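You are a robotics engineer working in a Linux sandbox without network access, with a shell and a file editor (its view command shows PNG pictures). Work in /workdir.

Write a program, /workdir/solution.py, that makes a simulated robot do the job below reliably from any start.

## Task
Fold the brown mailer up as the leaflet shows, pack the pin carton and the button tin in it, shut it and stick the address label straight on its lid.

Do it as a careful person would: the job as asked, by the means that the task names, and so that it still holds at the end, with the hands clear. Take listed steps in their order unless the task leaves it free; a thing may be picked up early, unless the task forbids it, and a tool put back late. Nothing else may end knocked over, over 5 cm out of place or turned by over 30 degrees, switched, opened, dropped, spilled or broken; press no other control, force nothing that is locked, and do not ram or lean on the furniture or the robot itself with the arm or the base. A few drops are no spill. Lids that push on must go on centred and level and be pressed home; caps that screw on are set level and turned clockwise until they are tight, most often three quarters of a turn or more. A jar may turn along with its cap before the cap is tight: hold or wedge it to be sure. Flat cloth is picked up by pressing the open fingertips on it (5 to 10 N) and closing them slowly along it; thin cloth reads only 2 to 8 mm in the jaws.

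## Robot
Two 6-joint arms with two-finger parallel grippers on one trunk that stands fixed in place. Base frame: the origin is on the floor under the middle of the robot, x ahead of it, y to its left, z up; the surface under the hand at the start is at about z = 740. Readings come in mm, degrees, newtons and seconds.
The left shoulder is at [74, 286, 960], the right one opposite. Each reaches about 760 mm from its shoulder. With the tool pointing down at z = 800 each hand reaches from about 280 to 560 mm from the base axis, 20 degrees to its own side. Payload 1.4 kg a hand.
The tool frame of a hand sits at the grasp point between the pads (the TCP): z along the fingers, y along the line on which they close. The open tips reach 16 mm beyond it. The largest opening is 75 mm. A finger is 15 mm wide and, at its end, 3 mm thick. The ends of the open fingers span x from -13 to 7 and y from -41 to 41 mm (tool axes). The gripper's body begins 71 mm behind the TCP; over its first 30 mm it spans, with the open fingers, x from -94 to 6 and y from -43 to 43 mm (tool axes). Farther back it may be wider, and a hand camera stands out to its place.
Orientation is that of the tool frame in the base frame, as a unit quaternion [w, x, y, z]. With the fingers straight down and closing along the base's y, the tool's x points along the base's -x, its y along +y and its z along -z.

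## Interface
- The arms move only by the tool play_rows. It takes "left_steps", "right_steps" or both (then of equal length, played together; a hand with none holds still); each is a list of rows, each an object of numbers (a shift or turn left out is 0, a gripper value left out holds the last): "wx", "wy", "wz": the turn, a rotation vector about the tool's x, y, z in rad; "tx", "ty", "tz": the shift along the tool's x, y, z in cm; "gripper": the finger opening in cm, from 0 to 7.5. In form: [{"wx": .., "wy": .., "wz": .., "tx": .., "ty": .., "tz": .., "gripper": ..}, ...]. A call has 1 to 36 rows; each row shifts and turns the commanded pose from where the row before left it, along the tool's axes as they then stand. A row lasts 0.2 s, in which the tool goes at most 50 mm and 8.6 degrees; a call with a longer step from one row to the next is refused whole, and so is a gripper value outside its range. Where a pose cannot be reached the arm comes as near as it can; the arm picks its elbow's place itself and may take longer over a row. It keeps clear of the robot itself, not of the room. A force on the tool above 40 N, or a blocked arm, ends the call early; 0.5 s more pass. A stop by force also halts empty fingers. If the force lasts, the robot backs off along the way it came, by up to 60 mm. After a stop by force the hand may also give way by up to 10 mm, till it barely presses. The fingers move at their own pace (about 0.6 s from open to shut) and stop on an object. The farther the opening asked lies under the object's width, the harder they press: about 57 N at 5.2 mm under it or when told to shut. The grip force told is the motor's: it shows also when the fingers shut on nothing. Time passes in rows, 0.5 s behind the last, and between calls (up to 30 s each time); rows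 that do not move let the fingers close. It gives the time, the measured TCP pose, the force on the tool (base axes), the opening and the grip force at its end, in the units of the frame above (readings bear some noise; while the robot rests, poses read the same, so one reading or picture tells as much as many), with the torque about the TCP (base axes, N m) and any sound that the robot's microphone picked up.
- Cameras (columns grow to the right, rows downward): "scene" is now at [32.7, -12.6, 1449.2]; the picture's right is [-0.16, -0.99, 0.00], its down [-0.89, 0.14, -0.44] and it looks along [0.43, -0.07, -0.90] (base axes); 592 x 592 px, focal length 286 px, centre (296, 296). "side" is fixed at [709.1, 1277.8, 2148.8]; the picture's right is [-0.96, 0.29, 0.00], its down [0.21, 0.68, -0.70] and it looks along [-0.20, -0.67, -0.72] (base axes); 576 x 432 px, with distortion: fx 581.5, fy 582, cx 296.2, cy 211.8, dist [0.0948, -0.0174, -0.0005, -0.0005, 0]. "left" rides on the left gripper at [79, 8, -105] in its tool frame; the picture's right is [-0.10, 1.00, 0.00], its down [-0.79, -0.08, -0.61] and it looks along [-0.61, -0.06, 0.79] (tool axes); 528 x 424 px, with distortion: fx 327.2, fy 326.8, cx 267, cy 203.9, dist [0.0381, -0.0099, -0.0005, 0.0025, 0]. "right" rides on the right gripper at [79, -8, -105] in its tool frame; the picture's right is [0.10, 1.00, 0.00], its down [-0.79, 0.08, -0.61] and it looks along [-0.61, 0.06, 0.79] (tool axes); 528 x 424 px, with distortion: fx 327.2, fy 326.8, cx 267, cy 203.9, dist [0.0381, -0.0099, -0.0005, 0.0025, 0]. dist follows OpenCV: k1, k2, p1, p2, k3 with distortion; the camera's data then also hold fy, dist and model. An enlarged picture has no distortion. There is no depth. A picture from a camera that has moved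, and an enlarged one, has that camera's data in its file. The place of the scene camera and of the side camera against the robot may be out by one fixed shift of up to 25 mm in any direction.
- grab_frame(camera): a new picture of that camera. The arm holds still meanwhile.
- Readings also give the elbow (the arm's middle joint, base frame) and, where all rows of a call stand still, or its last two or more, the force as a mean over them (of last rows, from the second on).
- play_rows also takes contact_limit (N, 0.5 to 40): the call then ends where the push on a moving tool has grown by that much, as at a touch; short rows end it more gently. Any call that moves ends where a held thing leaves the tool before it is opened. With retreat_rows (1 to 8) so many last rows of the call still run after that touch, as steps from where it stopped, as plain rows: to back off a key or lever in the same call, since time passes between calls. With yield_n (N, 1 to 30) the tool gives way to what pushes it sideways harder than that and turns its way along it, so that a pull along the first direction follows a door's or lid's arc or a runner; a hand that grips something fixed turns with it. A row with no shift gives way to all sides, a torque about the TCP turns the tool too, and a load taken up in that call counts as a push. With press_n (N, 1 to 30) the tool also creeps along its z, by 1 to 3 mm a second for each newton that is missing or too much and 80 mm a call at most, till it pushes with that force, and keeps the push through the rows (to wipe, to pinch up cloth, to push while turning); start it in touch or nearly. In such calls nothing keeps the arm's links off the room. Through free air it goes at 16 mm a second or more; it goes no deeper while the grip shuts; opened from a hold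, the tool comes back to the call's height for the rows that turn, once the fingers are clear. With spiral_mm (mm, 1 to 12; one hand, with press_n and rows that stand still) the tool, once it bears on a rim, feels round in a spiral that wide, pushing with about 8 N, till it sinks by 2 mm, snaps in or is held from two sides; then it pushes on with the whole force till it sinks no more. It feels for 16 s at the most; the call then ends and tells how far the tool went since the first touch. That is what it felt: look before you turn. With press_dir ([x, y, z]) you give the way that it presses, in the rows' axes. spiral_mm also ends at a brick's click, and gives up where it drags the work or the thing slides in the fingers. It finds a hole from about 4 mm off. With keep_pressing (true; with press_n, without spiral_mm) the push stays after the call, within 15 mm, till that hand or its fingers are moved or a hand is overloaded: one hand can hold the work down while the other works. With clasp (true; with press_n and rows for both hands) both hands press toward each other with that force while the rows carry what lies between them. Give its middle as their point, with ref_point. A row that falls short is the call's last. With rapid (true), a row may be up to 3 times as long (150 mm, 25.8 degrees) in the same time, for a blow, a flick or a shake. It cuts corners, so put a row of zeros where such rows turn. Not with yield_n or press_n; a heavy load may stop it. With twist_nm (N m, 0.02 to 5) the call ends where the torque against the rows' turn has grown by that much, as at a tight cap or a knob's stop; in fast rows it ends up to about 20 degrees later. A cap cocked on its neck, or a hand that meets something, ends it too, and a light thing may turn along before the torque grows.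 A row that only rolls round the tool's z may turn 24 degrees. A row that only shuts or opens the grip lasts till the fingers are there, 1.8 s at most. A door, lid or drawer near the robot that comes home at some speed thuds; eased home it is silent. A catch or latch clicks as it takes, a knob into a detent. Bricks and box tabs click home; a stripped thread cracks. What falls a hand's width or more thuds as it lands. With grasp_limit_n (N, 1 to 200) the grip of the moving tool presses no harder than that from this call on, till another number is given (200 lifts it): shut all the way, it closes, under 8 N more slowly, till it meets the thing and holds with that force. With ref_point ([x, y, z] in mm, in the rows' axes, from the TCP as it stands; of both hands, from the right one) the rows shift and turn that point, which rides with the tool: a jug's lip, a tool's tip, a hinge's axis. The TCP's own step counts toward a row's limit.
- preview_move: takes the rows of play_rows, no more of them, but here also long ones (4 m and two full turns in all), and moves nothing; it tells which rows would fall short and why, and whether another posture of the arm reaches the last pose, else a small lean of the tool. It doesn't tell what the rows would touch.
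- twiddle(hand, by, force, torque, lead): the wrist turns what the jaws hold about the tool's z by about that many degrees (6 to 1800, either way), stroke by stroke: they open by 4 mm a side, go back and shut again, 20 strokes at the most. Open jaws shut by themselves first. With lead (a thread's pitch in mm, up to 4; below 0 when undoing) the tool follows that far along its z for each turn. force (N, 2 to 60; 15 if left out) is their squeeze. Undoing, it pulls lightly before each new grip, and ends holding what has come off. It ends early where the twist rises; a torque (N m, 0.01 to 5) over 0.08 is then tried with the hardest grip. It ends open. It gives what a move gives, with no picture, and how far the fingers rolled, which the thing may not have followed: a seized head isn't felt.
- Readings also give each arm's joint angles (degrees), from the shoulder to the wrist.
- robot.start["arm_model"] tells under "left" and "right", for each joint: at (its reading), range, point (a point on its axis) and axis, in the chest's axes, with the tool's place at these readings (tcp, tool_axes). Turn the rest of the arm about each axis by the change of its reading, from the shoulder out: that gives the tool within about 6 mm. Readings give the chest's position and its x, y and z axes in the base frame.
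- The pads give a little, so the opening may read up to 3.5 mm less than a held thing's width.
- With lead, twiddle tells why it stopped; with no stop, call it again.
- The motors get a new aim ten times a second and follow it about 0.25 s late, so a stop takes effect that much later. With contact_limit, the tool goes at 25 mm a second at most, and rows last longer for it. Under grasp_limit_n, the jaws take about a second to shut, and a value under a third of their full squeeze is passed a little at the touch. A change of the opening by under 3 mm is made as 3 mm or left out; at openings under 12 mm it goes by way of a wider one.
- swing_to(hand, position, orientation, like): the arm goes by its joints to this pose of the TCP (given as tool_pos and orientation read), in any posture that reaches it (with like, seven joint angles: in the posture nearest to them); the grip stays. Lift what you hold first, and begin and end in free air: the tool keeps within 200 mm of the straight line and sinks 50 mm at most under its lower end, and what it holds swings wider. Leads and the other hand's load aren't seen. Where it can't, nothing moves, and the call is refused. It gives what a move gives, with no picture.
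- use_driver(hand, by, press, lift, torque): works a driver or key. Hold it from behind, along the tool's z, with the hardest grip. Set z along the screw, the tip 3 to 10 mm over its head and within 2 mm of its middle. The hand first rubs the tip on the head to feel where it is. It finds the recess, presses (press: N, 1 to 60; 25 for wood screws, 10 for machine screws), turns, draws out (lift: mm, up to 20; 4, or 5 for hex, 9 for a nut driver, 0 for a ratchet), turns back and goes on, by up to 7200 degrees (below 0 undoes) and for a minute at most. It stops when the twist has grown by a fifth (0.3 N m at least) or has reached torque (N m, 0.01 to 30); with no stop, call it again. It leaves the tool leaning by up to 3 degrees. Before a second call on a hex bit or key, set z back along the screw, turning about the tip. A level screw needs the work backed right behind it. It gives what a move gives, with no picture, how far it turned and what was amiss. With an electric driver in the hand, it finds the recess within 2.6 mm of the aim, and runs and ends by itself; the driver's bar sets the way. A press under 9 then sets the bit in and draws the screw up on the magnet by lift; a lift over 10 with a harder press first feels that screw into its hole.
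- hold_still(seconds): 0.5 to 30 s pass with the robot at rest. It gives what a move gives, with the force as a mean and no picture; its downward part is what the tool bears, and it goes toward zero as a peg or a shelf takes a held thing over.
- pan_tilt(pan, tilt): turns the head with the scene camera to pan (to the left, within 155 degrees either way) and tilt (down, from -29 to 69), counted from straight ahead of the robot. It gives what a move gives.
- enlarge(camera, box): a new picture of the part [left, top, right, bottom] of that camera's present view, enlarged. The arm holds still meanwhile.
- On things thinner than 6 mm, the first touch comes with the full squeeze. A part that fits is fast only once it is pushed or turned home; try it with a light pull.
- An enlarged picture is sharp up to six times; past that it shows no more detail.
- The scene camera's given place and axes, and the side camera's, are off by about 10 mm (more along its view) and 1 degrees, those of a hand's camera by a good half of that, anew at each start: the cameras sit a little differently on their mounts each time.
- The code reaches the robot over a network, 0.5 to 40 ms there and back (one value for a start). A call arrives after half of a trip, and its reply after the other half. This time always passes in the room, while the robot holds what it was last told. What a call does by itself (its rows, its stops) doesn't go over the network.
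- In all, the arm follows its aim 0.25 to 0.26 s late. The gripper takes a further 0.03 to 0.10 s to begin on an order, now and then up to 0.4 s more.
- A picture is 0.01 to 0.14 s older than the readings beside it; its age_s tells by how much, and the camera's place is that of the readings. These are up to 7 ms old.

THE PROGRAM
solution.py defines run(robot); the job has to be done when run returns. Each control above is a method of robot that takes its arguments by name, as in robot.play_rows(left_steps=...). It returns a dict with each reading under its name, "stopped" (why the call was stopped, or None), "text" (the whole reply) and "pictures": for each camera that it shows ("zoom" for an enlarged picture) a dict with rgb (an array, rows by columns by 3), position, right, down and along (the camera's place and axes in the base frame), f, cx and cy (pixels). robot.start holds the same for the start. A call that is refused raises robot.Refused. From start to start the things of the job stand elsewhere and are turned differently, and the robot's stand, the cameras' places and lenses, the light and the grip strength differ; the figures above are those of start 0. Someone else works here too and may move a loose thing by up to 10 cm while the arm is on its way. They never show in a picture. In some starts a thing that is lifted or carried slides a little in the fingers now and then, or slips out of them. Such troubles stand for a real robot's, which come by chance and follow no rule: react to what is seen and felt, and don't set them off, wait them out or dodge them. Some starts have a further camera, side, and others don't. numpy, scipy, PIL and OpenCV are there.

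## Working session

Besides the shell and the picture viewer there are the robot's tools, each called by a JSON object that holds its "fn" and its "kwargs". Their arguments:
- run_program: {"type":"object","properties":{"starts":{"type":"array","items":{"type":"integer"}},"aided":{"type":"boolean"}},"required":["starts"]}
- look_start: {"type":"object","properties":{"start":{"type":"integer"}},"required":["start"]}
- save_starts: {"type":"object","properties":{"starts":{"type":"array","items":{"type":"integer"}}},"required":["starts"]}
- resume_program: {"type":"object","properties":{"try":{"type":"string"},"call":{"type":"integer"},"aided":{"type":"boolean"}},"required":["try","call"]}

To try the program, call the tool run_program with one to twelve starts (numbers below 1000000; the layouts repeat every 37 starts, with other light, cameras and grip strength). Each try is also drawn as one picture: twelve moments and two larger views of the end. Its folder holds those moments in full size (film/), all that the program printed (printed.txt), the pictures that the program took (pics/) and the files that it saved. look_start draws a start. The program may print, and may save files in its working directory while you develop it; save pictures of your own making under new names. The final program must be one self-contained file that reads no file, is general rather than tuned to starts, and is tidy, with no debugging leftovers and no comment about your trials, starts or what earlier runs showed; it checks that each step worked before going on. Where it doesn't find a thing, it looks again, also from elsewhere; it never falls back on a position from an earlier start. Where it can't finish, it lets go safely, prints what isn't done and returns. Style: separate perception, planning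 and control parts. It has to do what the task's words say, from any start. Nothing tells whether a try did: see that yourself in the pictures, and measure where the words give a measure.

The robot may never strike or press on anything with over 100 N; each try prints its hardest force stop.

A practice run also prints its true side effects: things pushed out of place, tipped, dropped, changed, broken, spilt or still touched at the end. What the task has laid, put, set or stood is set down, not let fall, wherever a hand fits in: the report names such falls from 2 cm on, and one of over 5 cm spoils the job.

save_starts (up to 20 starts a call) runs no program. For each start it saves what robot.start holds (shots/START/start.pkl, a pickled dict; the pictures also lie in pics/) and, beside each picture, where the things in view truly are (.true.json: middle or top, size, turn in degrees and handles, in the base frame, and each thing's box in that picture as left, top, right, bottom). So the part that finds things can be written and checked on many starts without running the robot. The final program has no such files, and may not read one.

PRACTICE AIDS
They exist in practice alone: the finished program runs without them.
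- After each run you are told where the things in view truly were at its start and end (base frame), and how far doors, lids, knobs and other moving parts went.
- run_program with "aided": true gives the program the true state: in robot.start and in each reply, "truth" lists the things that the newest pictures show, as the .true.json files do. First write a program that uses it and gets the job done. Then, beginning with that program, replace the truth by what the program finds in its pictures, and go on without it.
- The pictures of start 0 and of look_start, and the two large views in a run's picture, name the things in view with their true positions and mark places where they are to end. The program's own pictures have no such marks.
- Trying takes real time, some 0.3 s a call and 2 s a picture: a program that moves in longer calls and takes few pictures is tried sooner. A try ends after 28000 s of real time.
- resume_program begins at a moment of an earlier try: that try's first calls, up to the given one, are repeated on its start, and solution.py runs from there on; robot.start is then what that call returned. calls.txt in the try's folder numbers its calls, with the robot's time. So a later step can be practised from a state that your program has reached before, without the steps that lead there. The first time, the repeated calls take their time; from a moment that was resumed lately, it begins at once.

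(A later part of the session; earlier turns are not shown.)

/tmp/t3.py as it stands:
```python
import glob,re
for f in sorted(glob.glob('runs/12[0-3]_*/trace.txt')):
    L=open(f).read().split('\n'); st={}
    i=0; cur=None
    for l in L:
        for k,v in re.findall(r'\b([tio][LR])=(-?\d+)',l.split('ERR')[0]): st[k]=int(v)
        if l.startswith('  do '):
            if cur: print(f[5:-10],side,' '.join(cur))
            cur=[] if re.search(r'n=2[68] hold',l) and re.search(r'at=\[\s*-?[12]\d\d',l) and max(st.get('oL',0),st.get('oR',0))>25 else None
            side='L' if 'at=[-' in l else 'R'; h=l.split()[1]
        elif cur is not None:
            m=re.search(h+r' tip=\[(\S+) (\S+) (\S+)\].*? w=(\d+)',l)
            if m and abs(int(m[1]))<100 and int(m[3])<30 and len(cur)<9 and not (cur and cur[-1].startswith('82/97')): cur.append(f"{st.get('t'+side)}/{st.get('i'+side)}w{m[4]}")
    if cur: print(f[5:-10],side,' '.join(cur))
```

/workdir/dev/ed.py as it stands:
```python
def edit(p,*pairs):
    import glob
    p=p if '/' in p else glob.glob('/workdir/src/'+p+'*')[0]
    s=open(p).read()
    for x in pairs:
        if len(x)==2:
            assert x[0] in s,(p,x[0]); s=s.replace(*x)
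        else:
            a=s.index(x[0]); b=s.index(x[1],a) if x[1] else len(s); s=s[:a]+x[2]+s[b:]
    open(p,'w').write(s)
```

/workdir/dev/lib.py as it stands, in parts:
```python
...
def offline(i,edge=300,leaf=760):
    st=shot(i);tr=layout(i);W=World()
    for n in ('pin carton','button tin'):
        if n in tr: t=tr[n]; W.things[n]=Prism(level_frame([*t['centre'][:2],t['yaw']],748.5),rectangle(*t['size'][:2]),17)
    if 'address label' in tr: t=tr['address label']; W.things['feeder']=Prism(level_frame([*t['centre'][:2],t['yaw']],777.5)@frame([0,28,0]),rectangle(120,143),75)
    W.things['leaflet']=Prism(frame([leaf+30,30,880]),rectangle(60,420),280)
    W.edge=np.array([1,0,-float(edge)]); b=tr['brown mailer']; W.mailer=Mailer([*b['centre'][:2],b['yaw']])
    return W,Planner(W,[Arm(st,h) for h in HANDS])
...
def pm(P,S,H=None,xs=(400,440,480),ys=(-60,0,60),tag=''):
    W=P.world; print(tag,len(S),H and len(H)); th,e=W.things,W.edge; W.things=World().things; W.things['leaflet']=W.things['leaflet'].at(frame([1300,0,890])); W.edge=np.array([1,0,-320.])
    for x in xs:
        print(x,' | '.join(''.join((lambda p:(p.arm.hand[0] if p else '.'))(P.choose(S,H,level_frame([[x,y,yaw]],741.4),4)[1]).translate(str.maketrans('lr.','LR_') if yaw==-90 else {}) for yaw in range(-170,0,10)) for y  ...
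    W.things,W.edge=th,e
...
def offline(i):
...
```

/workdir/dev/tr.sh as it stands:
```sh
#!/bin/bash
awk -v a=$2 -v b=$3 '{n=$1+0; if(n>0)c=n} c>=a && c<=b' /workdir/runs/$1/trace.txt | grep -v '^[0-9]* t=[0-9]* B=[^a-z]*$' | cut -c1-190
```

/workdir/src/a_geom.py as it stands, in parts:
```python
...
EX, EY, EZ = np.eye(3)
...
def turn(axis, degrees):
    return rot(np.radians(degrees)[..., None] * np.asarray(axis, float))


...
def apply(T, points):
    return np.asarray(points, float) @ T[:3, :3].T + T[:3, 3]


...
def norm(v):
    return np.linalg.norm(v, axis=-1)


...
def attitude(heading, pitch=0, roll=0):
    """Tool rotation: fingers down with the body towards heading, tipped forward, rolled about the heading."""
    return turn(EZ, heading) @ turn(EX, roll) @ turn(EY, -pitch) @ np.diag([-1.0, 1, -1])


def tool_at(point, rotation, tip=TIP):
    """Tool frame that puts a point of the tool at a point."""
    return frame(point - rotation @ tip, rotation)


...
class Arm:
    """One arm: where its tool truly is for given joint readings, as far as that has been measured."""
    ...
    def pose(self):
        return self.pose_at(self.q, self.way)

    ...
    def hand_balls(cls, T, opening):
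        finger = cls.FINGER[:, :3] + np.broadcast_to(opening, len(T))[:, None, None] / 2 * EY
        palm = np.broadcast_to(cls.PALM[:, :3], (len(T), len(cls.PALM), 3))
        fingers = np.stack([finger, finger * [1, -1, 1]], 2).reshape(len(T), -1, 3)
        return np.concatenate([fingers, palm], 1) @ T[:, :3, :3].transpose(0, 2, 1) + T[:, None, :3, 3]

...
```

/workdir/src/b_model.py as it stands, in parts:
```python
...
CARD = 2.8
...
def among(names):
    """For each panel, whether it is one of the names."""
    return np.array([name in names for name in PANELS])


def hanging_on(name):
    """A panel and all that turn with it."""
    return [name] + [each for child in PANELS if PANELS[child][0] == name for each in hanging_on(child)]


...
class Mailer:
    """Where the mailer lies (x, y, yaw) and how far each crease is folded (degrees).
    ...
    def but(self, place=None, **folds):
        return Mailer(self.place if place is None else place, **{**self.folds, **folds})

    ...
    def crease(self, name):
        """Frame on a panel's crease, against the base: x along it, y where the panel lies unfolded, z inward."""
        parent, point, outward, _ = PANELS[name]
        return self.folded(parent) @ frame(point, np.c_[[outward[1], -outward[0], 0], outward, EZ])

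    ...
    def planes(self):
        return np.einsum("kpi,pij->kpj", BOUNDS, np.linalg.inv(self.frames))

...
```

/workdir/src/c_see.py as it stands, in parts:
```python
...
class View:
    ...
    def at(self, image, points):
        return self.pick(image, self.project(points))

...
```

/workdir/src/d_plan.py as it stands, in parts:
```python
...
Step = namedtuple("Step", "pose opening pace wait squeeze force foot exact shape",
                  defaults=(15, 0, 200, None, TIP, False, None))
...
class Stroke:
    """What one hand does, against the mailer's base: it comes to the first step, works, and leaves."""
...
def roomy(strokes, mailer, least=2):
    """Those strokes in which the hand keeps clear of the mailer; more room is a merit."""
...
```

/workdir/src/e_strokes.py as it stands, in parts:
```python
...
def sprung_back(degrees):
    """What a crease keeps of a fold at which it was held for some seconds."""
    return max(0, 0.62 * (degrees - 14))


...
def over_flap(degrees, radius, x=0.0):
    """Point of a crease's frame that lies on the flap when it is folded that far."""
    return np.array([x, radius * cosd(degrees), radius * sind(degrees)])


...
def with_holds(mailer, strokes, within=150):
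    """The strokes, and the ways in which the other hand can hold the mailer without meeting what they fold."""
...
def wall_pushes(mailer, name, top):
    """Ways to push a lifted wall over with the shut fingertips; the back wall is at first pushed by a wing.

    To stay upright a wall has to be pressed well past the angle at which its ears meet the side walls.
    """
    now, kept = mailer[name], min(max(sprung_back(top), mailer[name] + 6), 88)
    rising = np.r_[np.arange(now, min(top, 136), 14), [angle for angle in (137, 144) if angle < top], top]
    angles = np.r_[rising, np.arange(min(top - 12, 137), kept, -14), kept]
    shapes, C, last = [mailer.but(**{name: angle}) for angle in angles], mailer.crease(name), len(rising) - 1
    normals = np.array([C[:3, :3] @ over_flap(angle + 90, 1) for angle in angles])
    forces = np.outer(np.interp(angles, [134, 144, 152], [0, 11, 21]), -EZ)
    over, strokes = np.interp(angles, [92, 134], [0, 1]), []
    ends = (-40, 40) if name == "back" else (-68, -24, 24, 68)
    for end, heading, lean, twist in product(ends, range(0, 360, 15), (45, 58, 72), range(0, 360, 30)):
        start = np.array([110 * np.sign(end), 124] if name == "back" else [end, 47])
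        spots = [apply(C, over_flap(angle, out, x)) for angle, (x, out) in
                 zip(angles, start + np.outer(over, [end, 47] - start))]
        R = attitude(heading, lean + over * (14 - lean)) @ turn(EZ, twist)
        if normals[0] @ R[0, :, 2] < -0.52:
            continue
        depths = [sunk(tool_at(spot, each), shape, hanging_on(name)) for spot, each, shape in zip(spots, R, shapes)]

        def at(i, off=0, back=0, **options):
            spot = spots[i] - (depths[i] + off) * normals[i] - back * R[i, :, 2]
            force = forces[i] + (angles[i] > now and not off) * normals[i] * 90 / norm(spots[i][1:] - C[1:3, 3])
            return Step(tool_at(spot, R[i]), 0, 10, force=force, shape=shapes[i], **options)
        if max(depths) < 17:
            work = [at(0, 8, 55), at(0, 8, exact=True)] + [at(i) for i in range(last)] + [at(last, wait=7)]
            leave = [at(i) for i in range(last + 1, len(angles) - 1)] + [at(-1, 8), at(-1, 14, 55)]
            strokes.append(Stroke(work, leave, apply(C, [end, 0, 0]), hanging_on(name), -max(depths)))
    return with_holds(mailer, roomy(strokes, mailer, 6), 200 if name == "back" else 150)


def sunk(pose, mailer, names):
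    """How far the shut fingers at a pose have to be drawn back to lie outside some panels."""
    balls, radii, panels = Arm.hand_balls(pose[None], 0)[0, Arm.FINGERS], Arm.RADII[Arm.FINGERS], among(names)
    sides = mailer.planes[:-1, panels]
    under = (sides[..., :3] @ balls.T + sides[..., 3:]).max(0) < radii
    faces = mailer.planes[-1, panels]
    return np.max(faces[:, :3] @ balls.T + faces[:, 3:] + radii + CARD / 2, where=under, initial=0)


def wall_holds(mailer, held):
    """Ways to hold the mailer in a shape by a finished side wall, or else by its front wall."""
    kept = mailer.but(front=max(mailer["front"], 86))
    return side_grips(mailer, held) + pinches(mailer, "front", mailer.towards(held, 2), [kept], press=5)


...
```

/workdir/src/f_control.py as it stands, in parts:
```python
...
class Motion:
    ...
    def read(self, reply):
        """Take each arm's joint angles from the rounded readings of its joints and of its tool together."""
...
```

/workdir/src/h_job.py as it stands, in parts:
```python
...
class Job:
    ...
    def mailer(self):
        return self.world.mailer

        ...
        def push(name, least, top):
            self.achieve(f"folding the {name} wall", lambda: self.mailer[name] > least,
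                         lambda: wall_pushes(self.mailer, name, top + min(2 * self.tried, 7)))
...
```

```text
truly, at the start (base frame, mm): brown mailer middle [540.0, 83.0, 741.0], turned 138.0 degrees; pin carton middle [472.0, 346.0, 748.0], turned -148.0 degrees; brown mailer inside top [538.0, 80.0, 743.0], turned 138.0 degrees; button tin middle [323.0, 369.0, 748.0], turned 91.0 degrees; address label middle [370.0, -276.0, 815.0], turned -76.0 degrees; brown mailer right inner wall middle [401.0, 207.0, 741.0], turned to 0.0 degrees (shut 90.0, open 0.0); brown mailer right wall top middle [425.0, 186.0, 741.0], turned to 0.0 degrees (shut 90.0, open 0.0); brown mailer right outer wall middle [449.0, 165.0, 741.0], turned to -0.0 degrees (shut 90.0, open 0.0); brown mailer right back ear middle [401.0, 98.0, 741.0], turned to 0.0 degrees (shut 90.0, open 0.0); brown mailer right lid wing middle [353.0, 29.0, 741.0], turned to 0.0 degrees (shut 90.0, open 0.0); brown mailer tuck flap middle [379.0, -98.0, 741.0], turned to -0.0 degrees (shut 90.0, open 0.0); brown mailer right front ear middle [510.0, 220.0, 741.0], turned to -0.0 degrees (shut 90.0, open 0.0); brown mailer lid middle [431.0, -40.0, 741.0], turned to -0.0 degrees (shut 90.0, open 0.0); brown mailer back wall middle [485.0, 21.0, 741.0], turned to -0.0 degrees (shut 90.0, open 0.0); label feeder middle [409.0, -266.0, 777.0], turned -76.0 degrees; brown mailer left lid wing middle [507.0, -109.0, 741.0], turned to 0.0 degrees (shut 90.0, open 0.0)
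truly, at the end (base frame, mm): brown mailer middle [417.0, 150.0, 741.0], turned -91.0 degrees; pin carton middle [421.0, 182.0, 751.0], turned 178.0 degrees; brown mailer inside top [421.0, 150.0, 743.0], turned -91.0 degrees; button tin middle [416.0, 116.0, 751.0], turned -2.0 degrees; address label middle [370.0, -276.0, 815.0], turned -76.0 degrees; brown mailer lid middle [473.0, 149.0, 852.0], turned to -0.4 degrees (shut 90.0, open 0.0); brown mailer front wall middle [364.0, 151.0, 770.0], turned to 90.5 degrees (shut 90.0, open 0.0); brown mailer tuck flap middle [474.0, 149.0, 930.0], turned to 0.4 degrees (shut 90.0, open 0.0); brown mailer right wall top middle [415.0, 60.0, 800.0], turned to 82.8 degrees (shut 90.0, open 0.0); brown mailer left wall top middle [420.0, 240.0, 800.0], turned to 80.2 degrees (shut 90.0, open 0.0); brown mailer back wall middle [472.0, 149.0, 771.0], turned to 89.3 degrees (shut 90.0, open 0.0); brown mailer right lid wing middle [470.0, 46.0, 853.0], turned to 1.0 degrees (shut 90.0, open 0.0); brown mailer right inner wall middle [415.0, 64.0, 772.0], turned to 96.5 degrees (shut 90.0, open 0.0); brown mailer right front ear middle [385.0, 61.0, 769.0], turned to 89.5 degrees (shut 90.0, open 0.0); brown mailer right outer wall middle [415.0, 57.0, 771.0], turned to 89.6 degrees (shut 90.0, open 0.0); brown mailer left inner wall middle [420.0, 236.0, 772.0], turned to 99.0 degrees (shut 90.0, open 0.0)
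truly, parts that move: brown mailer right inner wall turns from 90 (shut) to 0 (open) degrees: 0 at the start, 0 to 106.3 on the way, 96.5 at the end; brown mailer right wall top turns from 90 (shut) to 0 (open) degrees: 0 at the start, -0.1 to 98.9 on the way, 82.8 at the end; brown mailer right outer wall turns from 90 (shut) to 0 (open) degrees: -0 at the start, -0.2 to 90.1 on the way, 89.6 at the end; brown mailer right back ear turns from 90 (shut) to 0 (open) degrees: 0 at the start, -60.9 to 142 on the way, 89.5 at the end; brown mailer right lid wing turns from 90 (shut) to 0 (open) degrees: 0 at the start, 0 to 4.6 on the way, 1 at the end; brown mailer tuck flap turns from 90 (shut) to 0 (open) degrees: -0 at the start, -0 to 0.4 on the way, 0.4 at the end; brown mailer right front ear turns from 90 (shut) to 0 (open) degrees: -0 at the start, -9.8 to 143.3 on the way, 89.5 at the end; brown mailer lid turns from 90 (shut) to 0 (open) degrees: -0 at the start, -4 to 5.3 on the way, -0.4 at the end
er, letter), wall_holds(self.mailer, self.mailer)), 4)
             ~~~~~~~~~~^^^^^^^^^^^^^^^^^^^^^
  File "solution.py", line 1881, in wing_folds
    strokes.append(Stroke(work, leave, (), [name, "lid"] + ["tuck"] * (mailer["tuck"] < 15)))
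                                                           ~~~~~~~~~^~~~~~~~~~~~~~~~~~~~~~~
TypeError: can't multiply sequence by non-int of type 'numpy.bool'

real 1960 cpu 91

start 23: the program ran to its end; ended at 1509 s after 614 calls; force stops 0; side effects: none; picture: runs/124_start23/film.png
truly, at the start (base frame, mm): brown mailer middle [521.0, 30.0, 741.0], turned 148.0 degrees; pin carton middle [558.0, 315.0, 748.0], turned 125.0 degrees; brown mailer inside top [519.0, 26.0, 743.0], turned 148.0 degrees; button tin middle [685.0, 337.0, 748.0], turned 10.0 degrees; address label middle [529.0, -298.0, 815.0], turned -112.0 degrees; brown mailer right lid wing middle [347.0, -57.0, 741.0], turned to 0.0 degrees (shut 90.0, open 0.0); brown mailer right back ear middle [381.0, 20.0, 741.0], turned to 0.0 degrees (shut 90.0, open 0.0); brown mailer tuck flap middle [394.0, -177.0, 741.0], turned to -0.0 degrees (shut 90.0, open 0.0); brown mailer lid middle [435.0, -110.0, 741.0], turned to -0.0 degrees (shut 90.0, open 0.0); brown mailer right inner wall middle [362.0, 127.0, 741.0], turned to 0.0 degrees (shut 90.0, open 0.0); brown mailer right wall top middle [389.0, 111.0, 741.0], turned to 0.0 degrees (shut 90.0, open 0.0); brown mailer back wall middle [478.0, -41.0, 741.0], turned to -0.0 degrees (shut 90.0, open 0.0); brown mailer right outer wall middle [417.0, 94.0, 741.0], turned to -0.0 degrees (shut 90.0, open 0.0); brown mailer left lid wing middle [523.0, -165.0, 741.0], turned to 0.0 degrees (shut 90.0, open 0.0); brown mailer right front ear middle [467.0, 159.0, 741.0], turned to -0.0 degrees (shut 90.0, open 0.0); brown mailer left back ear middle [575.0, -99.0, 741.0], turned to 0.0 degrees (shut 90.0, open 0.0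)
truly, at the end (base frame, mm): brown mailer middle [386.0, 2.0, 741.0], turned -91.0 degrees; pin carton middle [387.0, 33.0, 751.0], turned 178.0 degrees; brown mailer inside top [390.0, 2.0, 743.0], turned -91.0 degrees; button tin middle [384.0, -33.0, 751.0], turned -1.0 degrees; address label middle [529.0, -298.0, 815.0], turned -112.0 degrees; brown mailer lid middle [443.0, 1.0, 852.0], turned to -1.5 degrees (shut 90.0, open 0.0); brown mailer front wall middle [332.0, 3.0, 770.0], turned to 90.7 degrees (shut 90.0, open 0.0); brown mailer right wall top middle [384.0, -88.0, 800.0], turned to 82.0 degrees (shut 90.0, open 0.0); brown mailer tuck flap middle [446.0, 1.0, 930.0], turned to -0.0 degrees (shut 90.0, open 0.0); brown mailer left wall top middle [388.0, 92.0, 800.0], turned to 81.4 degrees (shut 90.0, open 0.0); brown mailer back wall middle [440.0, 1.0, 771.0], turned to 89.3 degrees (shut 90.0, open 0.0); brown mailer right inner wall middle [384.0, -84.0, 772.0], turned to 97.2 degrees (shut 90.0, open 0.0); brown mailer right front ear middle [354.0, -87.0, 769.0], turned to 89.5 degrees (shut 90.0, open 0.0); brown mailer left inner wall middle [388.0, 88.0, 772.0], turned to 97.8 degrees (shut 90.0, open 0.0); brown mailer right outer wall middle [384.0, -92.0, 771.0], turned to 89.6 degrees (shut 90.0, open 0.0); brown mailer left front ear middle [358.0, 93.0, 769.0], turned to 89.5 degrees (shut 90.0, open 0.0)
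truly, parts that move: brown mailer right lid wing turns from 90 (shut) to 0 (open) degrees: 0 at the start, -2.2 to 6.2 on the way, -1.4 at the end; brown mailer right back ear turns from 90 (shut) to 0 (open) degrees: 0 at the start, -73.5 to 146.1 on the way, 89.5 at the end; brown mailer tuck flap turns from 90 (shut) to 0 (open) degrees: -0 at the start, -0 to -0 on the way, -0 at the end; brown mailer lid turns from 90 (shut) to 0 (open) degrees: -0 at the start, -6.1 to 4.8 on the way, -1.5 at the end; brown mailer right inner wall turns from 90 (shut) to 0 (open) degrees: 0 at the start, 0 to 110 on the way, 97.2 at the end; brown mailer right wall top turns from 90 (shut) to 0 (open) degrees: 0 at the start, -0.3 to 99.2 on the way, 82 at the end; brown mailer back wall turns from 90 (shut) to 0 (open) degrees: -0 at the start, -0 to 161 on the way, 89.3 at the end; brown mailer right outer wall turns from 90 (shut) to 0 (open) degrees: -0 at the start, -0.6 to 90.4 on the way, 89.6 at the end
er, letter), wall_holds(self.mailer, self.mailer)), 4)
             ~~~~~~~~~~^^^^^^^^^^^^^^^^^^^^^
  File "solution.py", line 1881, in wing_folds
    strokes.append(Stroke(work, leave, (), [name, "lid"] + ["tuck"] * (mailer["tuck"] < 15)))
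                                                           ~~~~~~~~~^~~~~~~~~~~~~~~~~~~~~~~
TypeError: can't multiply sequence by non-int of type 'numpy.bool'

real 1912 cpu 95
```

```bash
cd /workdir; for s in 13 17; do grep -E '^#|TROUBLE|slide' runs/124_start$s/trace.txt | cut -c1-130 | tail -n +6 | head -14; echo; done; for s in 2 16; do grep -E '^#|TROUBLE|slide' runs/124_start$s/trace.txt | cut -c1-150 | grep -A9 -m1 'oL='; echo; done; sed -i 's/12\[0-3\]/124/' /tmp/t3.py; sed -i 's/n=2\[68\]/n=(29|31)/' /tmp/t3.py; python3 /tmp/t3.py | cut -c1-90 | awk '!/start2 /||c++<2'
```

```text
#144 t=331  back=34   
#164 t=394  front=11   
#184 t=457  front=30   
#204 t=513  front=54   
#221 t=560 [303. 135. -72.] front=80   
#240 t=613  back=43 wL=27   
  slide to [310. 100. -90.]
#256 t=653 [310. 101. -89.]    
#275 t=712  wL=43   
#294 t=774     
#313 t=836  front=80   
  slide to [ 330.   80. -100.]
#331 t=877 [330.  80. -99.] front=80  ERR front=4 
#350 t=941  front=80   

#151 t=318  back=5   
#172 t=376 [ 421.   62. -119.] back=34   
#192 t=430 [ 419.   64. -117.] front=28   
#213 t=477  front=60   
#230 t=517 [ 414.   67. -115.] front=84   
  slide to [390.  60. 280.]
#245 t=554 [391.  59. -82.]    
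#263 t=607  back=43 wL=26  ERR  P[ -0.2  -0.9 361. ] 
  slide to [390.  60. 270.]
#279 t=646 [392.  65. -90.]    
#298 t=703     
#316 t=761     
#335 t=820     
#352 t=879  front=84   

#492 t=1282 [412. 138. -90.] front=84 oL=47 beL=85   
#509 t=1327  back=88   
#543 t=1413 [411. 139. -91.] back=86 oL=52 tL=35 iL=71   
#576 t=1495  front=84 tL=35   
#596 t=1544  front=84 back=89 tL=35 feL=85   
#626 t=1614  front=84 feL=85   
#659 t=1687 [407. 140. -89.]    
#697 t=1771  front=84   
#716 t=1818  front=84 back=89   
#751 t=1896 [403. 140. -89.] front=84 tL=29   

#542 t=1463 [431.  -2. -80.] front=80 oL=42   
#562 t=1514  back=90 beL=87 feL=86   
  slide to [450.  20. 280.]
#579 t=1544 [449.  18. -80.] beL=87 feL=86   
#616 t=1638 [442.  18. -79.] front=89 oL=90 tL=70 iL=104 beL=90  ERR tL=11 iL=-6 
  slide to [450. -40. 280.]
#632 t=1668 [450. -37. -80.] front=82 tL=70 iL=109  ERR front=8 lid=-4 tL=12 iL=-11 
#657 t=1720 [444. -41. -77.] front=80 back=86 oR=46 oL=52 tL=53 iL=61 beL=87 feL=85   
  slide to [450.  80. 290.]
#674 t=1756 [449.  79. -69.] back=83 tL=53 feL=85   

124_start1 L 98/55w32 72/109w8 80/100w17 80/100w9 80/100w16 81/100w10 81/98w16 81/98w9 81/
124_start1 R 98/56w33 74/106w9 80/100w16 80/100w9 81/98w16 81/98w10 81/98w16 81/98w9 81/98
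124_start14 L 97/57w32 69/111w9 69/108w17 69/110w9 81/98w16 81/98w9 81/98w16 81/98w9 81/98
124_start14 R 99/60w33 73/107w9 79/100w17 79/100w9 79/100w16 79/100w9 81/98w16 81/98w9 81/
124_start16 L 99/53w33 69/111w9 69/107w17 69/111w9 69/106w16 69/111w9 69/106w16 69/111w9 6
124_start16 R 98/52w33 70/110w9 70/107w17 70/110w9 81/98w16 81/98w9 81/98w16 83/98w9 83/98
124_start19 L 98/57w31 71/110w8 71/110w17 71/110w9 81/98w16 81/98w9 81/98w16 81/98w9 81/98
124_start19 R 99/57w34 70/110w9 70/110w17 70/110w9 80/99w16 80/99w9 80/99w16 80/99w9 80/99
124_start2 L 62/91w33 62/116w9 62/111w16 62/117w8 60/112w16 60/119w9 60/114w16 60/120w9 60
124_start2 L 52/103w33 58/121w8 58/115w16 58/120w8 58/115w16 60/120w9 60/114w16 60/120w9 6
124_start21 L 98/55w33 72/108w9 78/101w17 78/101w9 80/99w16 80/99w9 80/99w16 80/99w9 80/99
124_start21 R 99/56w32 69/111w9 69/107w17 69/110w9 81/99w16 81/99w9 81/99w16 81/99w9 81/99
124_start22 L 97/56w33 70/110w9 70/107w17 70/111w9 80/99w16 80/99w9 80/99w16 80/99w9 80/99
124_start22 R 99/58w33 74/106w9 80/99w17 80/99w9 80/99w16 80/99w9 82/97w16
124_start23 L 99/58w32 70/110w9 70/110w16 70/110w9 81/99w16 81/99w9 81/99w16 81/99w9 81/99
124_start23 R 98/54w33 70/110w9 70/110w16 73/108w9 81/98w16 81/98w9 81/98w16 81/98w9 81/98
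124_start4 L 98/54w33 71/110w9 71/110w17 71/110w9 81/99w16 81/99w9 81/99w16 81/99w9 81/99w
124_start4 R 98/61w34 69/111w9 69/108w17 69/110w9 80/99w16 80/99w9 80/99w16 80/99w9 80/99w
124_start8 L 98/54w33 71/109w9 71/109w17 71/109w9 81/98w16 81/98w9 81/98w16 81/98w9 81/98w
124_start8 R 98/55w32 69/111w9 69/108w17 69/110w9 81/98w16 81/98w9 81/98w16 81/98w9 81/98w
```

```bash
cd /workdir && dev/tr.sh 124_start16 585 612 | cut -c1-170; echo; dev/tr.sh 124_start2 517 527 | cut -c1-170; echo; dev/tr.sh 124_start17 250 260 | cut -c1-170;  dev/tr.sh 124_start17 280 293 | cut -c1-170
```

```text
586 t=1555 r tip=[31 -61 39] e=[0 -1 -1] F=[-0 3 -2] w=28 B=[449 18 -80],0  
587 t=1557 r tip=[31 -62 39] e=[1 -1 -1] F=[-1 4 1] w=3 B=[448 18 -80],0 front=78 
588 t=1559 r tip=[32 -54 38] e=[-7 4 6] F=[0 -4 1] w=3 B=[449 18 -80],0 front=90 
589 t=1564 l tip=[-237 1 49] e=[-0 -1 -1] F=[-1 -1 3] w=45 r tip=[32 -54 38] e=[-7 3 6] F=[-0 -4 3] w=3 B=[448 18 -80],0  
592 t=1566 l tip=[-197 2 41] e=[-1 -0 -0] F=[-2 -2 3] w=45 B=[448 18 -80],0  
593 t=1567 l tip=[-196 4 42] e=[-0 1 1] F=[-1 0 4] w=45 B=[448 18 -80],0  
594 t=1568 l tip=[-196 2 41] e=[-1 -0 -1] F=[-1 0 2] w=45 B=[448 18 -80],0  
595 t=1575 l tip=[-89 9 42] e=[-2 1 -1] F=[4 0 1] w=26 r tip=[34 -53 38] e=[-7 -0 5] F=[-1 -2 0] w=3 B=[442 20 -79],0 tL=98 oL=88 iL=41 feL=89 beL=89 
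596 t=1582 l tip=[-91 5 36] e=[29 32 40] F=[-1 -1 18] w=27 B=[442 20 -79],0 iL=39 
597 t=1588 l tip=[-79 11 16] e=[4 6 4] F=[1 0 4] w=33 r tip=[30 -55 38] e=[-6 -0 5] F=[2 -1 5] w=3 B=[446 14 -80],0 iL=53 oL=90 tL=99 
598 t=1590 l tip=[-90 10 16] e=[3 4 1] F=[4 4 -3] w=9 r tip=[30 -55 38] e=[-6 -1 5] F=[1 -1 6] w=3 B=[445 14 -80],0 iL=111 tL=69 
599 t=1592 l tip=[-90 7 16] e=[2 1 0] F=[0 0 -3] w=17 B=[445 14 -80],0 iL=107 
600 t=1595 l tip=[-91 5 19] e=[1 -1 -0] F=[-2 -1 -1] w=9 r tip=[31 -55 38] e=[-6 -1 5] F=[2 -1 4] w=3 B=[445 15 -80],0 iL=111 
601 t=1600 l tip=[-89 6 16] e=[1 -0 0] F=[2 1 -3] w=16 B=[444 16 -80],0 iL=106 
602 t=1602 l tip=[-89 7 19] e=[1 -0 -1] F=[1 1 -1] w=9 B=[444 16 -80],0 iL=111 
603 t=1607 l tip=[-87 9 16] e=[1 -1 0] F=[2 3 -4] w=16 r tip=[33 -54 38] e=[-6 -2 5] F=[0 -1 4] w=3 B=[442 18 -79],0 iL=106 
604 t=1609 l tip=[-88 10 18] e=[-0 -0 -1] F=[1 1 0] w=9 B=[442 18 -79],0 iL=111 
605 t=1613 l tip=[-89 9 14] e=[-2 -1 4] F=[-2 -3 10] w=9 B=[442 18 -79],0  
606 t=1615 l tip=[-87 11 15] e=[1 1 2] F=[-1 -1 -1] w=20 B=[442 18 -79],0 iL=106 
607 t=1618 l tip=[-88 10 88] e=[-1 0 -0] F=[0 0 -2] w=75 B=[442 18 -79],0  
608 t=1623 l tip=[-450 -107 252] e=[1 -1 -0] F=[2 -2 -2] w=75 B=[442 18 -79],0  
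609 t=1626 r tip=[28 -56 40] e=[-3 -5 -1] F=[0 2 -2] w=26 B=[442 18 -79],0 front=89 
610 t=1628 r tip=[80 -58 88] e=[-0 -3 -2] F=[-1 1 -2] w=30 B=[442 18 -79],0  
611 t=1633 r tip=[206 -140 312] e=[-1 -1 0] F=[1 2 -0] w=75 B=[442 18 -79],0  
612 t=1638 l tip=[-165 -64 312] e=[-1 0 -0] F=[1 1 1] w=75 B=[442 18 -79],0  
#616 t=1638 [442.  18. -79.] front=89 oL=90 tL=70 iL=104 beL=90  ERR tL=11 iL=-6 
  slide to [450. -40. 280.]
  do l z=[ 0.   0.5 -0.9] at=[-90. -57. 123.] n=11 

519 t=1345 l tip=[-189 -3 45] e=[1 -0 -2] F=[-3 2 -3] w=45 B=[415 138 -91],0  
520 t=1346 l tip=[-190 -1 46] e=[-0 2 -0] F=[0 -1 -2] w=45 B=[415 138 -91],0  
521 t=1347 l tip=[-190 -2 47] e=[-1 0 0] F=[-2 4 -2] w=45 B=[415 138 -91],0  
522 t=1354 l tip=[-88 2 40] e=[-2 -2 -1] F=[2 0 2] w=31 r tip=[33 -54 39] e=[-11 4 10] F=[1 -3 5] w=3 B=[412 139 -90],0 tL=67 oL=85 iL=68 feL=89 beL=89 
523 t=1360 l tip=[-90 0 38] e=[18 9 22] F=[3 1 17] w=28 B=[412 140 -90],0 tL=50 iL=91 
524 t=1365 l tip=[-80 0 12] e=[-0 -0 1] F=[0 -1 3] w=33 r tip=[32 -55 39] e=[-11 3 10] F=[2 0 6] w=3 B=[414 137 -91],0 oL=88 tL=62 
525 t=1367 l tip=[-89 1 14] e=[-1 -2 -1] F=[1 4 -6] w=9 r tip=[33 -54 39] e=[-12 2 10] F=[1 -2 5] w=3 B=[412 138 -91],0 oL=90 iL=116 
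526 t=1370 l tip=[-87 1 15] e=[1 -2 0] F=[2 3 -3] w=16 B=[412 138 -90],0 iL=111 
527 t=1372 l tip=[-87 -0 19] e=[0 -2 -0] F=[0 0 -0] w=8 B=[412 139 -91],0 iL=117 

250 t=570 l tip=[-163 174 63] e=[0 4 0] F=[4 -8 2] w=0 B=[391 59 -82],0  
251 t=573 l tip=[-112 171 47] e=[-0 1 1] F=[1 -4 1] w=0 B=[391 59 -82],0  
252 t=574 l tip=[-112 170 46] e=[-0 -1 0] F=[0 1 0] w=0 B=[391 59 -82],0  
253 t=575 l tip=[-112 171 46] e=[-1 0 -0] F=[2 -8 3] w=0 B=[391 59 -82],0  
254 t=581 l tip=[-98 45 106] e=[-2 5 -3] F=[-3 6 -2] w=0 B=[391 59 -82],3 wL=47 oR=2 lid=4 
256 t=594 l tip=[-163 149 99] e=[1 -0 1] F=[5 -7 2] w=0 B=[391 59 -82],0 oR=-0 wL=26 back=43 lid=1 
257 t=596 l tip=[-163 149 99] e=[1 -1 1] F=[3 -7 2] w=0 r tip=[130 -24 74] e=[0 -1 -1] F=[-1 -0 -3] w=0 B=[391 59 -82],0  
258 t=601 r tip=[162 -70 314] e=[-2 -1 0] F=[-0 1 1] w=74 B=[391 59 -82],0  
259 t=607 l tip=[-194 -28 295] e=[-0 -1 -0] F=[-1 -1 -1] w=75 B=[391 59 -82],0  
#263 t=607  back=43 wL=26  ERR  P[ -0.2  -0.9 361. ] 
  slide to [390.  60. 270.]
  do l z=[ 0.   0.2 -1. ] at=[ 52. -70. 117.] n=10 
280 t=653 r tip=[205 -8 69] e=[1 -1 -0] F=[-0 -0 2] w=0 B=[392 65 -90],0  
283 t=658 r tip=[182 -4 1] e=[-21 24 17] F=[2 -2 26] w=0 B=[392 65 -90],0  
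284 t=663 l tip=[-159 142 93] e=[0 3 -1] F=[3 -5 1] w=0 B=[392 65 -90],0  
285 t=665 l tip=[-109 151 78] e=[0 -1 1] F=[-1 -2 1] w=0 B=[392 65 -90],0  
286 t=666 l tip=[-109 155 79] e=[-0 2 3] F=[2 -6 1] w=0 B=[392 65 -90],0  
287 t=667 l tip=[-109 151 76] e=[-1 -1 -0] F=[-0 1 -1] w=0 B=[392 65 -90],0  
288 t=668 l tip=[-109 152 75] e=[-0 -1 -2] F=[-0 -0 -1] w=0 B=[392 65 -90],0  
289 t=676 l tip=[-47 13 15] e=[-1 0 -1] F=[-1 1 3] w=0 B=[392 65 -90],0 back=39 
291 t=689 l tip=[-159 68 137] e=[0 -0 -2] F=[4 -3 2] w=0 B=[392 65 -90],0  
292 t=693 r tip=[205 -7 69] e=[-0 -0 -1] F=[-0 0 -3] w=0 B=[392 66 -90],0  
293 t=699 r tip=[174 -91 330] e=[2 1 -0] F=[0 -0 -3] w=75 B=[392 66 -90],0  
```

```bash
cd /workdir && cat > /tmp/t8.py <<'EOF'
import glob,re
for f in sorted(glob.glob('runs/12[2-4]_*/trace.txt'),key=lambda f:int(re.search(r'start(\d+)',f)[1])):
    L=open(f).read().split('\n'); out=[]; cur=None
    for l in L:
        if l.startswith('  do '):
            m=re.search(r'do (.) z=\[(.*?)\] at=\[(.*?)\]',l); at=[float(x) for x in m[3].split()]
            cur=[m[1],'('+','.join(m[2].split())+')'] if 'hold' in l and abs(at[0])>110 and at[1]>70 and len(out)<2 else None
        elif cur is not None:
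            if l.startswith('#'): out.append(' '.join(cur+['>']+re.findall(r'(?:back|w[LR])=-?\d+',l.split('ERR')[0]))); cur=None
            else: cur+=[x.replace('back','b').replace('=','') for x in re.findall(r'(?:back|w[LR]|lid)=-?\d+',l)][:3] if len(cur)<5 else []
    print(f[5:-10].replace('_start',' '),' | '.join(out))
EOF
python3 /tmp/t8.py | cut -c1-170
```

```text
124 1 l (1.,0.,-0.3) wL6 lid5 wL2 b51 lid1 > back=51 | l (0.8,0.,-0.5) b146 b160 lid-5 > back=94
124 2 r (-0.7,-0.4,-0.5) wR5 lid5 wR2 b51 > back=51 | r (-0.8,0.,-0.5) lid5 b113 b141 lid1 > back=82
123 2 r (-0.7,-0.4,-0.5) wR5 lid5 wR2 b50 > back=50 | r (-0.8,0.,-0.5) lid4 b113 b142 lid1 > back=83
122 3 r (-1.,0.,-0.3) wR5 lid3 wR1 b49 > back=49 | r (-0.9,-0.2,-0.3) b142 b149 b87 > back=87
124 4 l (0.8,-0.2,-0.5) wL4 lid6 wL2 b50 > back=50 | r (-1.,0.,-0.3) b146 b160 lid-6 > back=94
123 4 l (0.8,-0.2,-0.5) wL4 lid5 wL2 b50 > back=50 | r (-1.,0.,-0.3) b144 b160 lid-6 > back=94
122 5 l (0.8,-0.5,-0.3) wL6 lid5 wL2 b50 > back=50 | l (0.9,-0.2,-0.3) b146 b158 lid-4 > back=92
123 5 l (0.8,-0.2,-0.5) wL6 lid5 wL2 b51 > back=51 | r (-0.8,0.,-0.5) b145 b160 lid-4 > back=94
122 7 l (1.,0.,-0.3) wL6 lid4 wL1 b51 > back=51 | l (1.,0.,-0.3) b118 b62 > back=62
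123 7 r (-0.7,-0.4,-0.5) wR5 lid5 wR1 b50 > back=50 | r (-0.8,0.,-0.5) b114 b141 b143 > back=83
124 8 l (1.,0.,-0.3) wL5 lid5 wL1 b50 > back=50 | l (0.9,-0.2,-0.3) b145 b156 lid-2 > back=92
123 8 
122 9 l (1.,0.,-0.3) wL6 lid4 wL1 b51 > back=51 | r (-0.8,-0.5,-0.3) b147 b160 lid-5 > back=94
123 9 l (1.,0.,-0.3) wL5 lid5 wL2 b51 lid1 > back=51 | l (0.8,0.,-0.5) b144 b151 wR1 > back=89
123 10 r (-1.,0.,-0.3) wR5 b96 lid5 > back=51 | r (-0.8,0.,-0.5) >
122 10 
122 11 l (0.9,-0.2,-0.3) wL7 b82 wL2 b42 > back=42 | l (0.4,-0.7,-0.5) b146 lid3 b156 lid-4 wL0 > back=92
122 12 l (1.,0.,-0.3) wL6 lid4 wL2 b50 > back=50 | l (1.,0.,-0.3) b136 b78 > back=78
122 13 l (1.,0.,-0.3) wL46 lid3 wL24 b44 > back=44 wL=24 | r (-0.4,-0.7,-0.5) wR58 wR33 b78 > back=78 wR=33
123 13 l (1.,0.,-0.3) wL6 lid5 wL2 b50 lid1 > back=50 | l (0.8,0.,-0.5) b145 b156 lid-2 > back=92
124 13 l (1.,0.,-0.3) wL49 lid5 wL27 b43 lid1 > back=43 wL=27 | l (0.8,0.,-0.5) wL43 > wL=43
123 14 
124 14 l (1.,0.,-0.3) wL6 lid5 wL1 b50 > back=50 | l (0.8,0.,-0.5) b143 b151 b88 > back=88
122 14 
123 15 r (-0.8,-0.2,-0.5) wR4 lid5 wR2 b51 > back=51 | r (-0.8,-0.2,-0.5) b144 b157 lid-3 > back=92
122 15 
123 16 l (1.,0.,-0.3) lid-1 wL4 lid5 > back=50 | l (0.7,-0.2,-0.7) b146 b158 lid-4 > back=94
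124 16 l (1.,0.,-0.3) wL5 lid5 wL1 b50 lid1 > back=50 | l (0.7,-0.2,-0.7) b145 b157 lid-3 > back=92
124 17 l (1.,0.,-0.3) wL47 lid4 wL26 b43 lid1 > back=43 wL=26 | l (0.9,0.2,-0.3) b39 >
124 19 l (0.9,-0.2,-0.3) wL6 lid5 wL1 b51 > back=51 | l (0.9,-0.2,-0.3) b145 b158 lid-4 > back=93
124 21 l (1.,0.,-0.3) wL6 lid5 wL2 b51 lid1 > back=51 | l (1.,0.,-0.3) b121 b63 > back=63
124 22 r (-0.7,-0.4,-0.5) wR5 lid5 wR2 b51 > back=51 | r (-0.7,-0.4,-0.5) b145 b157 lid-4 > back=92
124 23 l (1.,0.,-0.3) wL6 lid5 wL1 b50 lid1 > back=50 | l (0.8,0.,-0.5) b146 b161 lid-6 > back=95
122 28 l (1.,0.,-0.3) wL7 lid4 wL1 b50 > back=50 | r (-1.,0.,-0.3) b124 b64 > back=64
122 29 l (1.,0.,-0.3) wL7 lid3 wL1 lid1 > back=50 | l (0.9,-0.2,-0.3) b147 b161 lid-6 > back=95
123 29 l (0.9,-0.2,-0.3) > | l (0.9,-0.2,-0.3) wL5 lid5 wL2 lid1 > back=52
```

```bash
cd /workdir && cat > /tmp/t9.py <<'EOF'
exec(open('/workdir/dev/lib.py').read())
def wp2(mailer, name, top, sw, xin, lim):
    now, kept = mailer[name], min(max(sprung_back(top), mailer[name] + 6), 88)
    rising = np.r_[np.arange(now, min(top, 136), 14), [angle for angle in (137, 144) if angle < top], top]
    angles = np.r_[rising, np.arange(min(top - 12, 137), kept, -14), kept]
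    shapes, C, last = [mailer.but(**{name: angle}) for angle in angles], mailer.crease(name), len(rising) - 1
    normals = np.array([C[:3, :3] @ over_flap(angle + 90, 1) for angle in angles])
    forces = np.outer(np.interp(angles, [134, 144, 152], [0, 11, 21]), -EZ)
    over, strokes = np.interp(angles, [92, 134], [0, 1]), []
    ends = (-40, 40)
    for end, heading, lean, twist in product(ends, range(0, 360, 15), (32,45, 58, 72), range(0, 360, 30)):
        xs=np.sign(end)*np.interp(angles,[sw-28,sw,92,134],[105,xin,xin,40]); outs=np.interp(angles,[sw-28,sw],[124,49])
        spots = [apply(C, over_flap(angle, out, x)) for angle, x, out in zip(angles, xs,outs)]
        R = attitude(heading, lean + over * (14 - lean)) @ turn(EZ, twist)
        if normals[0] @ R[0, :, 2] < -0.62:
            continue
        depths = np.array([sunk(tool_at(spot, each), shape, hanging_on(name)) for spot, each, shape in zip(spots, R, shapes)])
        if max(depths)>17: continue
        d2 = np.array([sunk(tool_at(spot, each), shape, hanging_on(name)[1:]) for spot, each, shape in zip(spots, R, shapes)])
        if ((d2>depths-1)&(angles>lim)).any(): continue
        def at(i, off=0, back=0, **options):
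            spot = spots[i] - (depths[i] + off) * normals[i] - back * R[i, :, 2]
            force = forces[i] + (angles[i] > now and not off) * normals[i] * 90 / norm(spots[i][1:] - C[1:3, 3])
            return Step(tool_at(spot, R[i]), 0, 10, force=force, shape=shapes[i], **options)
        work = [at(0, 8, 55), at(0, 8, exact=True)] + [at(i) for i in range(last)] + [at(last, wait=7)]
        leave = [at(i) for i in range(last + 1, len(angles) - 1)] + [at(-1, 8), at(-1, 14, 55)]
        strokes.append(Stroke(work, leave, apply(C, [end, 0, 0]), hanging_on(name), -max(depths)))
    return with_holds(mailer, roomy(strokes, mailer, 6), 200 if name == "back" else 150)
W,P=offline(0)
k=int(sys.argv[1])
m,top=((Mailer([430,0,-90],back=34,front=82),100),(Mailer([430,0,-90],back=50,front=82),149))[k]
W.mailer=m
pm(P,*wall_pushes(m,'back',top),xs=(340,400,460),ys=(0,100),tag='old')
for sw,xin,lim in ((76,72,75),(62,72,61)):
    pm(P,*wp2(m,'back',top,sw,xin,lim),xs=(340,400,460),ys=(0,100),tag=f'{sw} {xin} {lim}')
EOF
(python3 /tmp/t9.py 0 > /tmp/a.txt & python3 /tmp/t9.py 1 > /tmp/b.txt; wait); paste /tmp/a.txt /tmp/b.txt | expand -t 46; sed -n '/^class Arm/,/^    def __init__/p' src/a_geom.py; grep -n "def hand_balls" -B1 -A16 src/a_geom.py; grep -n "def attitude" -A8 src/a_geom.py
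```

```text
old 236 68                                    old 354 6
340 rrrrrrrrLllllllll | rrrrrrrrRllllll.l     340 ...rrrrrLlllll... | .....rrrRlllll...
400 rrrrrrrr_llllllll | rrrrrrrrR.lllllll     400 ....rrrrLllll.... | .....rrrR.lll....
460 rrrrrrr._.lllllll | rrrrrrrr_.lllll..     460 .....rrr_lll..... | ......r._.l......
76 72 75 140 68                               76 72 75 182 6
340 r.rrrrr._.lllll.l | r.rrrrr._..llll..     340 ...rrrr._.llll... | .....rrr_..lll...
400 rrrrrr.._..llllll | rrrrrr.._...lllll     400 ....rrr._.lll.... | .....rr._..ll....
460 rrrrr..._...lllll | rrrrrr.._...lll..     460 .....r.._..l..... | ........_........
62 72 61 66 68                                62 72 61 86 6
340 ..rrrr.._..llll.. | r.rrrrr._....ll..     340 ...rrrr._.llll... | .....rrr_..lll...
400 rrrrr..._...lllll | rrrrrr.._....llll     400 ....rrr._.lll.... | .....rr._..ll....
460 rrrrr..._...lllll | rrrrr..._....ll..     460 .....r.._..l..... | ........_........
class Arm:
    """One arm: where its tool truly is for given joint readings, as far as that has been measured."""

    PLAY = np.radians([0.09, 0.07, 0.02, 0.03, 0.08, 0.08])
    FLEX = np.radians([0, 0.081, -0.022, 0.313, 0.176, 0])
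    WRIST_PLAY = np.radians([0, 0, 0, 0.15, 0, 0])
    GAIN = np.radians([0.12, -0.28, 0.07, 0.1, -0.21, 0.03])
    GIVE = np.radians([0.19, 0.2, 0.16, 5, 5, 6.4]) / 1000  # how far each joint yields to a torque of 1 N mm
    MIDDLE = np.radians([40, 35, 75, 60, 90, 0])
    LEAN = about(1000 * EZ, EY, -0.8)
    WEIGHTS = np.triu(np.ones((6, 5)), -1) * np.array([1.47, 0.98, 0.47, 0.4, 0.7]) * 9.81e-3

    # Balls (x, y, z, radius) in the tool frame that stand for one shut finger and for the rest of the hand.
    FINGER = np.array([(x, radius, z, radius) for z, radius, back, count in
                       ((14, 2, -6, 2), (4, 3, -14, 3), (-7, 4, -23, 3), (-20, 6.5, -33, 3), (-36, 10, -45, 3),
                        (-56, 14, -58, 3)) for x in np.linspace(back, 7 - radius, count)])
    PALM = np.array([(x, y, -80, 11) for x in (-85, -58, -30, -3) for y in (-34, 0, 34)]
                    + [(-44, 0, -125, 36), (15, 0, -122, 12), (45, 0, -118, 12), (84, 0, -112, 25)], float)
    RADII = np.r_[FINGER[:, 3].repeat(2), PALM[:, 3], 36, 42, 50, 45, 50, 50, 50, 50, 50, 45]
    FINGERS, BEHIND_FINGERS, HAND, UPPER, WHOLE = np.s_[:34, 34:, :50, 56:, :]
    FEW = [0, 34, 36, 43, 45, 49, 51, 52]
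    PARTS = np.s_[0:34:2, 1:34:2, 34:47, 47:50, 50:52, 52:57, 56:]  # fingers, palm, camera, wrist, forearm, upper arm

    def __init__(self, start, hand):
324-    @classmethod
325:    def hand_balls(cls, T, opening):
326-        finger = cls.FINGER[:, :3] + np.broadcast_to(opening, len(T))[:, None, None] / 2 * EY
327-        palm = np.broadcast_to(cls.PALM[:, :3], (len(T), len(cls.PALM), 3))
328-        fingers = np.stack([finger, finger * [1, -1, 1]], 2).reshape(len(T), -1, 3)
329-        return np.concatenate([fingers, palm], 1) @ T[:, :3, :3].transpose(0, 2, 1) + T[:, None, :3, 3]
330-
331-    def balls(self, q, opening):
332-        """Centres of the balls of RADII for rows of joint readings."""
333-        T, points, axes = linkage(np.atleast_2d(q) + self.offsets, self.side)
334-        shoulder, elbow, cuff, outward = points[:, 1], points[:, 2], points[:, 3], self.side * axes[:, 4]
335-        wrist, motor = points[:, 4] - 39.5 * outward, points[:, 4] + 26 * outward
336-        links = [wrist, motor] + [cuff + (elbow - cuff) * i / 4 for i in range(5)]
337-        links += [elbow + (shoulder - elbow) * i / 3 for i in (1, 2, 3)]
338-        balls = np.concatenate([self.hand_balls(T, opening), np.stack(links, 1)], 1)
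339-        return apply(frame(self.shift) @ self.LEAN, balls)
177:def attitude(heading, pitch=0, roll=0):
178-    """Tool rotation: fingers down with the body towards heading, tipped forward, rolled about the heading."""
179-    return turn(EZ, heading) @ turn(EX, roll) @ turn(EY, -pitch) @ np.diag([-1.0, 1, -1])
180-
181-
182-def tool_at(point, rotation, tip=TIP):
183-    """Tool frame that puts a point of the tool at a point."""
184-    return frame(point - rotation @ tip, rotation)
185-
```

```bash
cd /workdir && python3 - <<'EOF'
s=open('/tmp/t9.py').read()
s=s.replace("hanging_on(name)[1:])","[name])").replace("(d2>depths-1)","(depths>d2+2)").replace("pm(P,*wall_pushes","#").replace("((76,72,75),(62,72,61))","((76,78,75),(62,78,61))")
open('/tmp/t9.py','w').write(s)
EOF
(python3 /tmp/t9.py 0 > /tmp/a.txt & python3 /tmp/t9.py 1 > /tmp/b.txt; wait); paste /tmp/a.txt /tmp/b.txt | expand -t 46
```

```text
76 78 75 152 68                               76 78 75 194 6
340 r.rrrrr._.lllll.l | r.rrrrr._..llll..     340 ...rrrr._.llll... | .....rrr_..lll...
400 rrrrrr.._..llllll | rrrrrr.._...lllll     400 ....rrr._.lll.... | .....rrr_..ll....
460 rrrrr..._...lllll | rrrrrr.._...lll..     460 .....r.._..l..... | ........_........
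62 78 61 86 68                                62 78 61 102 6
340 ..rrrrr._.lllll.. | r.rrrrr._..llll..     340 ...rrrrr_lllll... | .....rrr_.llll...
400 rrrrrr.._..llllll | rrrrrr.._...lllll     400 ....rrr._.lll.... | .....rrr_..ll....
460 rrrrr..._...lllll | rrrrrr.._...lll..     460 .....rr._.ll..... | ........_........
```

```bash
cd /workdir && cat > /tmp/e6.py <<'EOF'
exec(open('dev/ed.py').read())
edit('e',
('''    """Ways to push a lifted wall over with the shut fingertips; the back''','''    now, kept = mailer[name], min(max''','''    """Ways to push a lifted wall over with the shut fingertips.

    The back wall is at first pushed by a wing, whose crease would break if it bore more than that first light push.
    To stay upright a wall has to be pressed well past the angle at which its ears meet the side walls.
    """
'''),
('''        start = np.array([110 * np.sign(end), 124]''','''        def at(i, off=0, back=0''','''        way = np.array([(105, 124), (90, 90), (90, 90), (40, 47)]) * [np.sign(end), 1] if name == "back" else [(end, 47)] * 4
        xs, outs = (np.interp(angles, [34, 62, 92, 134], column) for column in np.transpose(way))
        spots = [apply(C, over_flap(*row)) for row in zip(angles, outs, xs)]
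        R = attitude(heading, lean + over * (14 - lean)) @ turn(EZ, twist)
        if normals[0] @ R[0, :, 2] < -0.52:
            continue
        depths, tips = np.transpose([sunk(tool_at(spot, each), shape, hanging_on(name)) for spot, each, shape in zip(spots, R, shapes)])

'''),
('''        if max(depths) < 17:
''','''        if max(depths) < 17 and (name == "front" or (depths - tips)[(angles > 60) & (angles < 130)].max() < 2):
'''),
('def sunk(','def wall_holds','''def sunk(pose, mailer, names):
    """How far the shut fingers at a pose, and how far just their tips, have to be drawn back to lie outside some panels."""
    balls, radii, panels = Arm.hand_balls(pose[None], 0)[0, Arm.FINGERS], Arm.RADII[Arm.FINGERS], among(names)
    sides, faces = mailer.planes[:-1, panels], mailer.planes[-1, panels]
    under = (sides[..., :3] @ balls.T + sides[..., 3:]).max(0) < radii
    depths = np.max(faces[:, :3] @ balls.T + faces[:, 3:] + radii + CARD / 2, 0, where=under, initial=0)
    return depths.max(), depths[Arm.TIPS].max()


'''),
('''[name, "lid"] + ["tuck"] * (mailer["tuck"] < 15)))''','''[name, "lid", "tuck"] if mailer["tuck"] < 15 else [name, "lid"]))'''))
edit('a',('FINGERS, BEHIND_FINGERS, HAND, UPPER, WHOLE = np.s_[:34,','TIPS, FINGERS, BEHIND_FINGERS, HAND, UPPER, WHOLE = np.s_[:4, :34,'))
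EOF
python3 /tmp/e6.py; cat > /tmp/t9.py <<'EOF'
exec(open('/workdir/dev/lib.py').read())
W,P=offline(0)
k=int(sys.argv[1])
for m,top in (((Mailer([430,0,-90],back=34,front=82),100),(Mailer([430,0,-90],back=28,front=82),100)),((Mailer([430,0,-90],back=50,front=82),149),(Mailer([430,0,-90],back=75,front=82),153)))[k]:
    W.mailer=m; t=time.time(); SH=wall_pushes(m,'back',top)
    pm(P,*SH,xs=(340,400,460),ys=(0,100),tag=f'{time.time()-t:.1f}')
EOF
(python3 /tmp/t9.py 0 > /tmp/a.txt & python3 /tmp/t9.py 1 > /tmp/b.txt; wait); paste /tmp/a.txt /tmp/b.txt | expand -t 46
```

```text
2.7 134 68                                    3.5 166 6
340 ..rrrrr._.lllll.. | r.rrrrr._..llll..     340 ...rrrrr_lllll... | .....rrr_..lll...
400 rrrrrr.._..llllll | rrrrrr.._...lllll     400 ....rrr._.lll.... | .....rrr_..ll....
460 rrrrr..._...lllll | rrrrrr.._...lll..     460 .....r.._..l..... | ......r._........
2.2 118 68                                    3.1 336 6
340 ..rrrr.._..llll.. | r.rrrrr._...lll..     340 ...rrrrrLlllll... | .....rrrRlllll...
400 rrrrrr.._..llllll | rrrrrr.._...lllll     400 ....rrrr_llll.... | .....rrr_.lll....
460 rrrrr..._...lllll | rrrrr..._....ll..     460 .....rr._.ll..... | ......rr_.l......
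```

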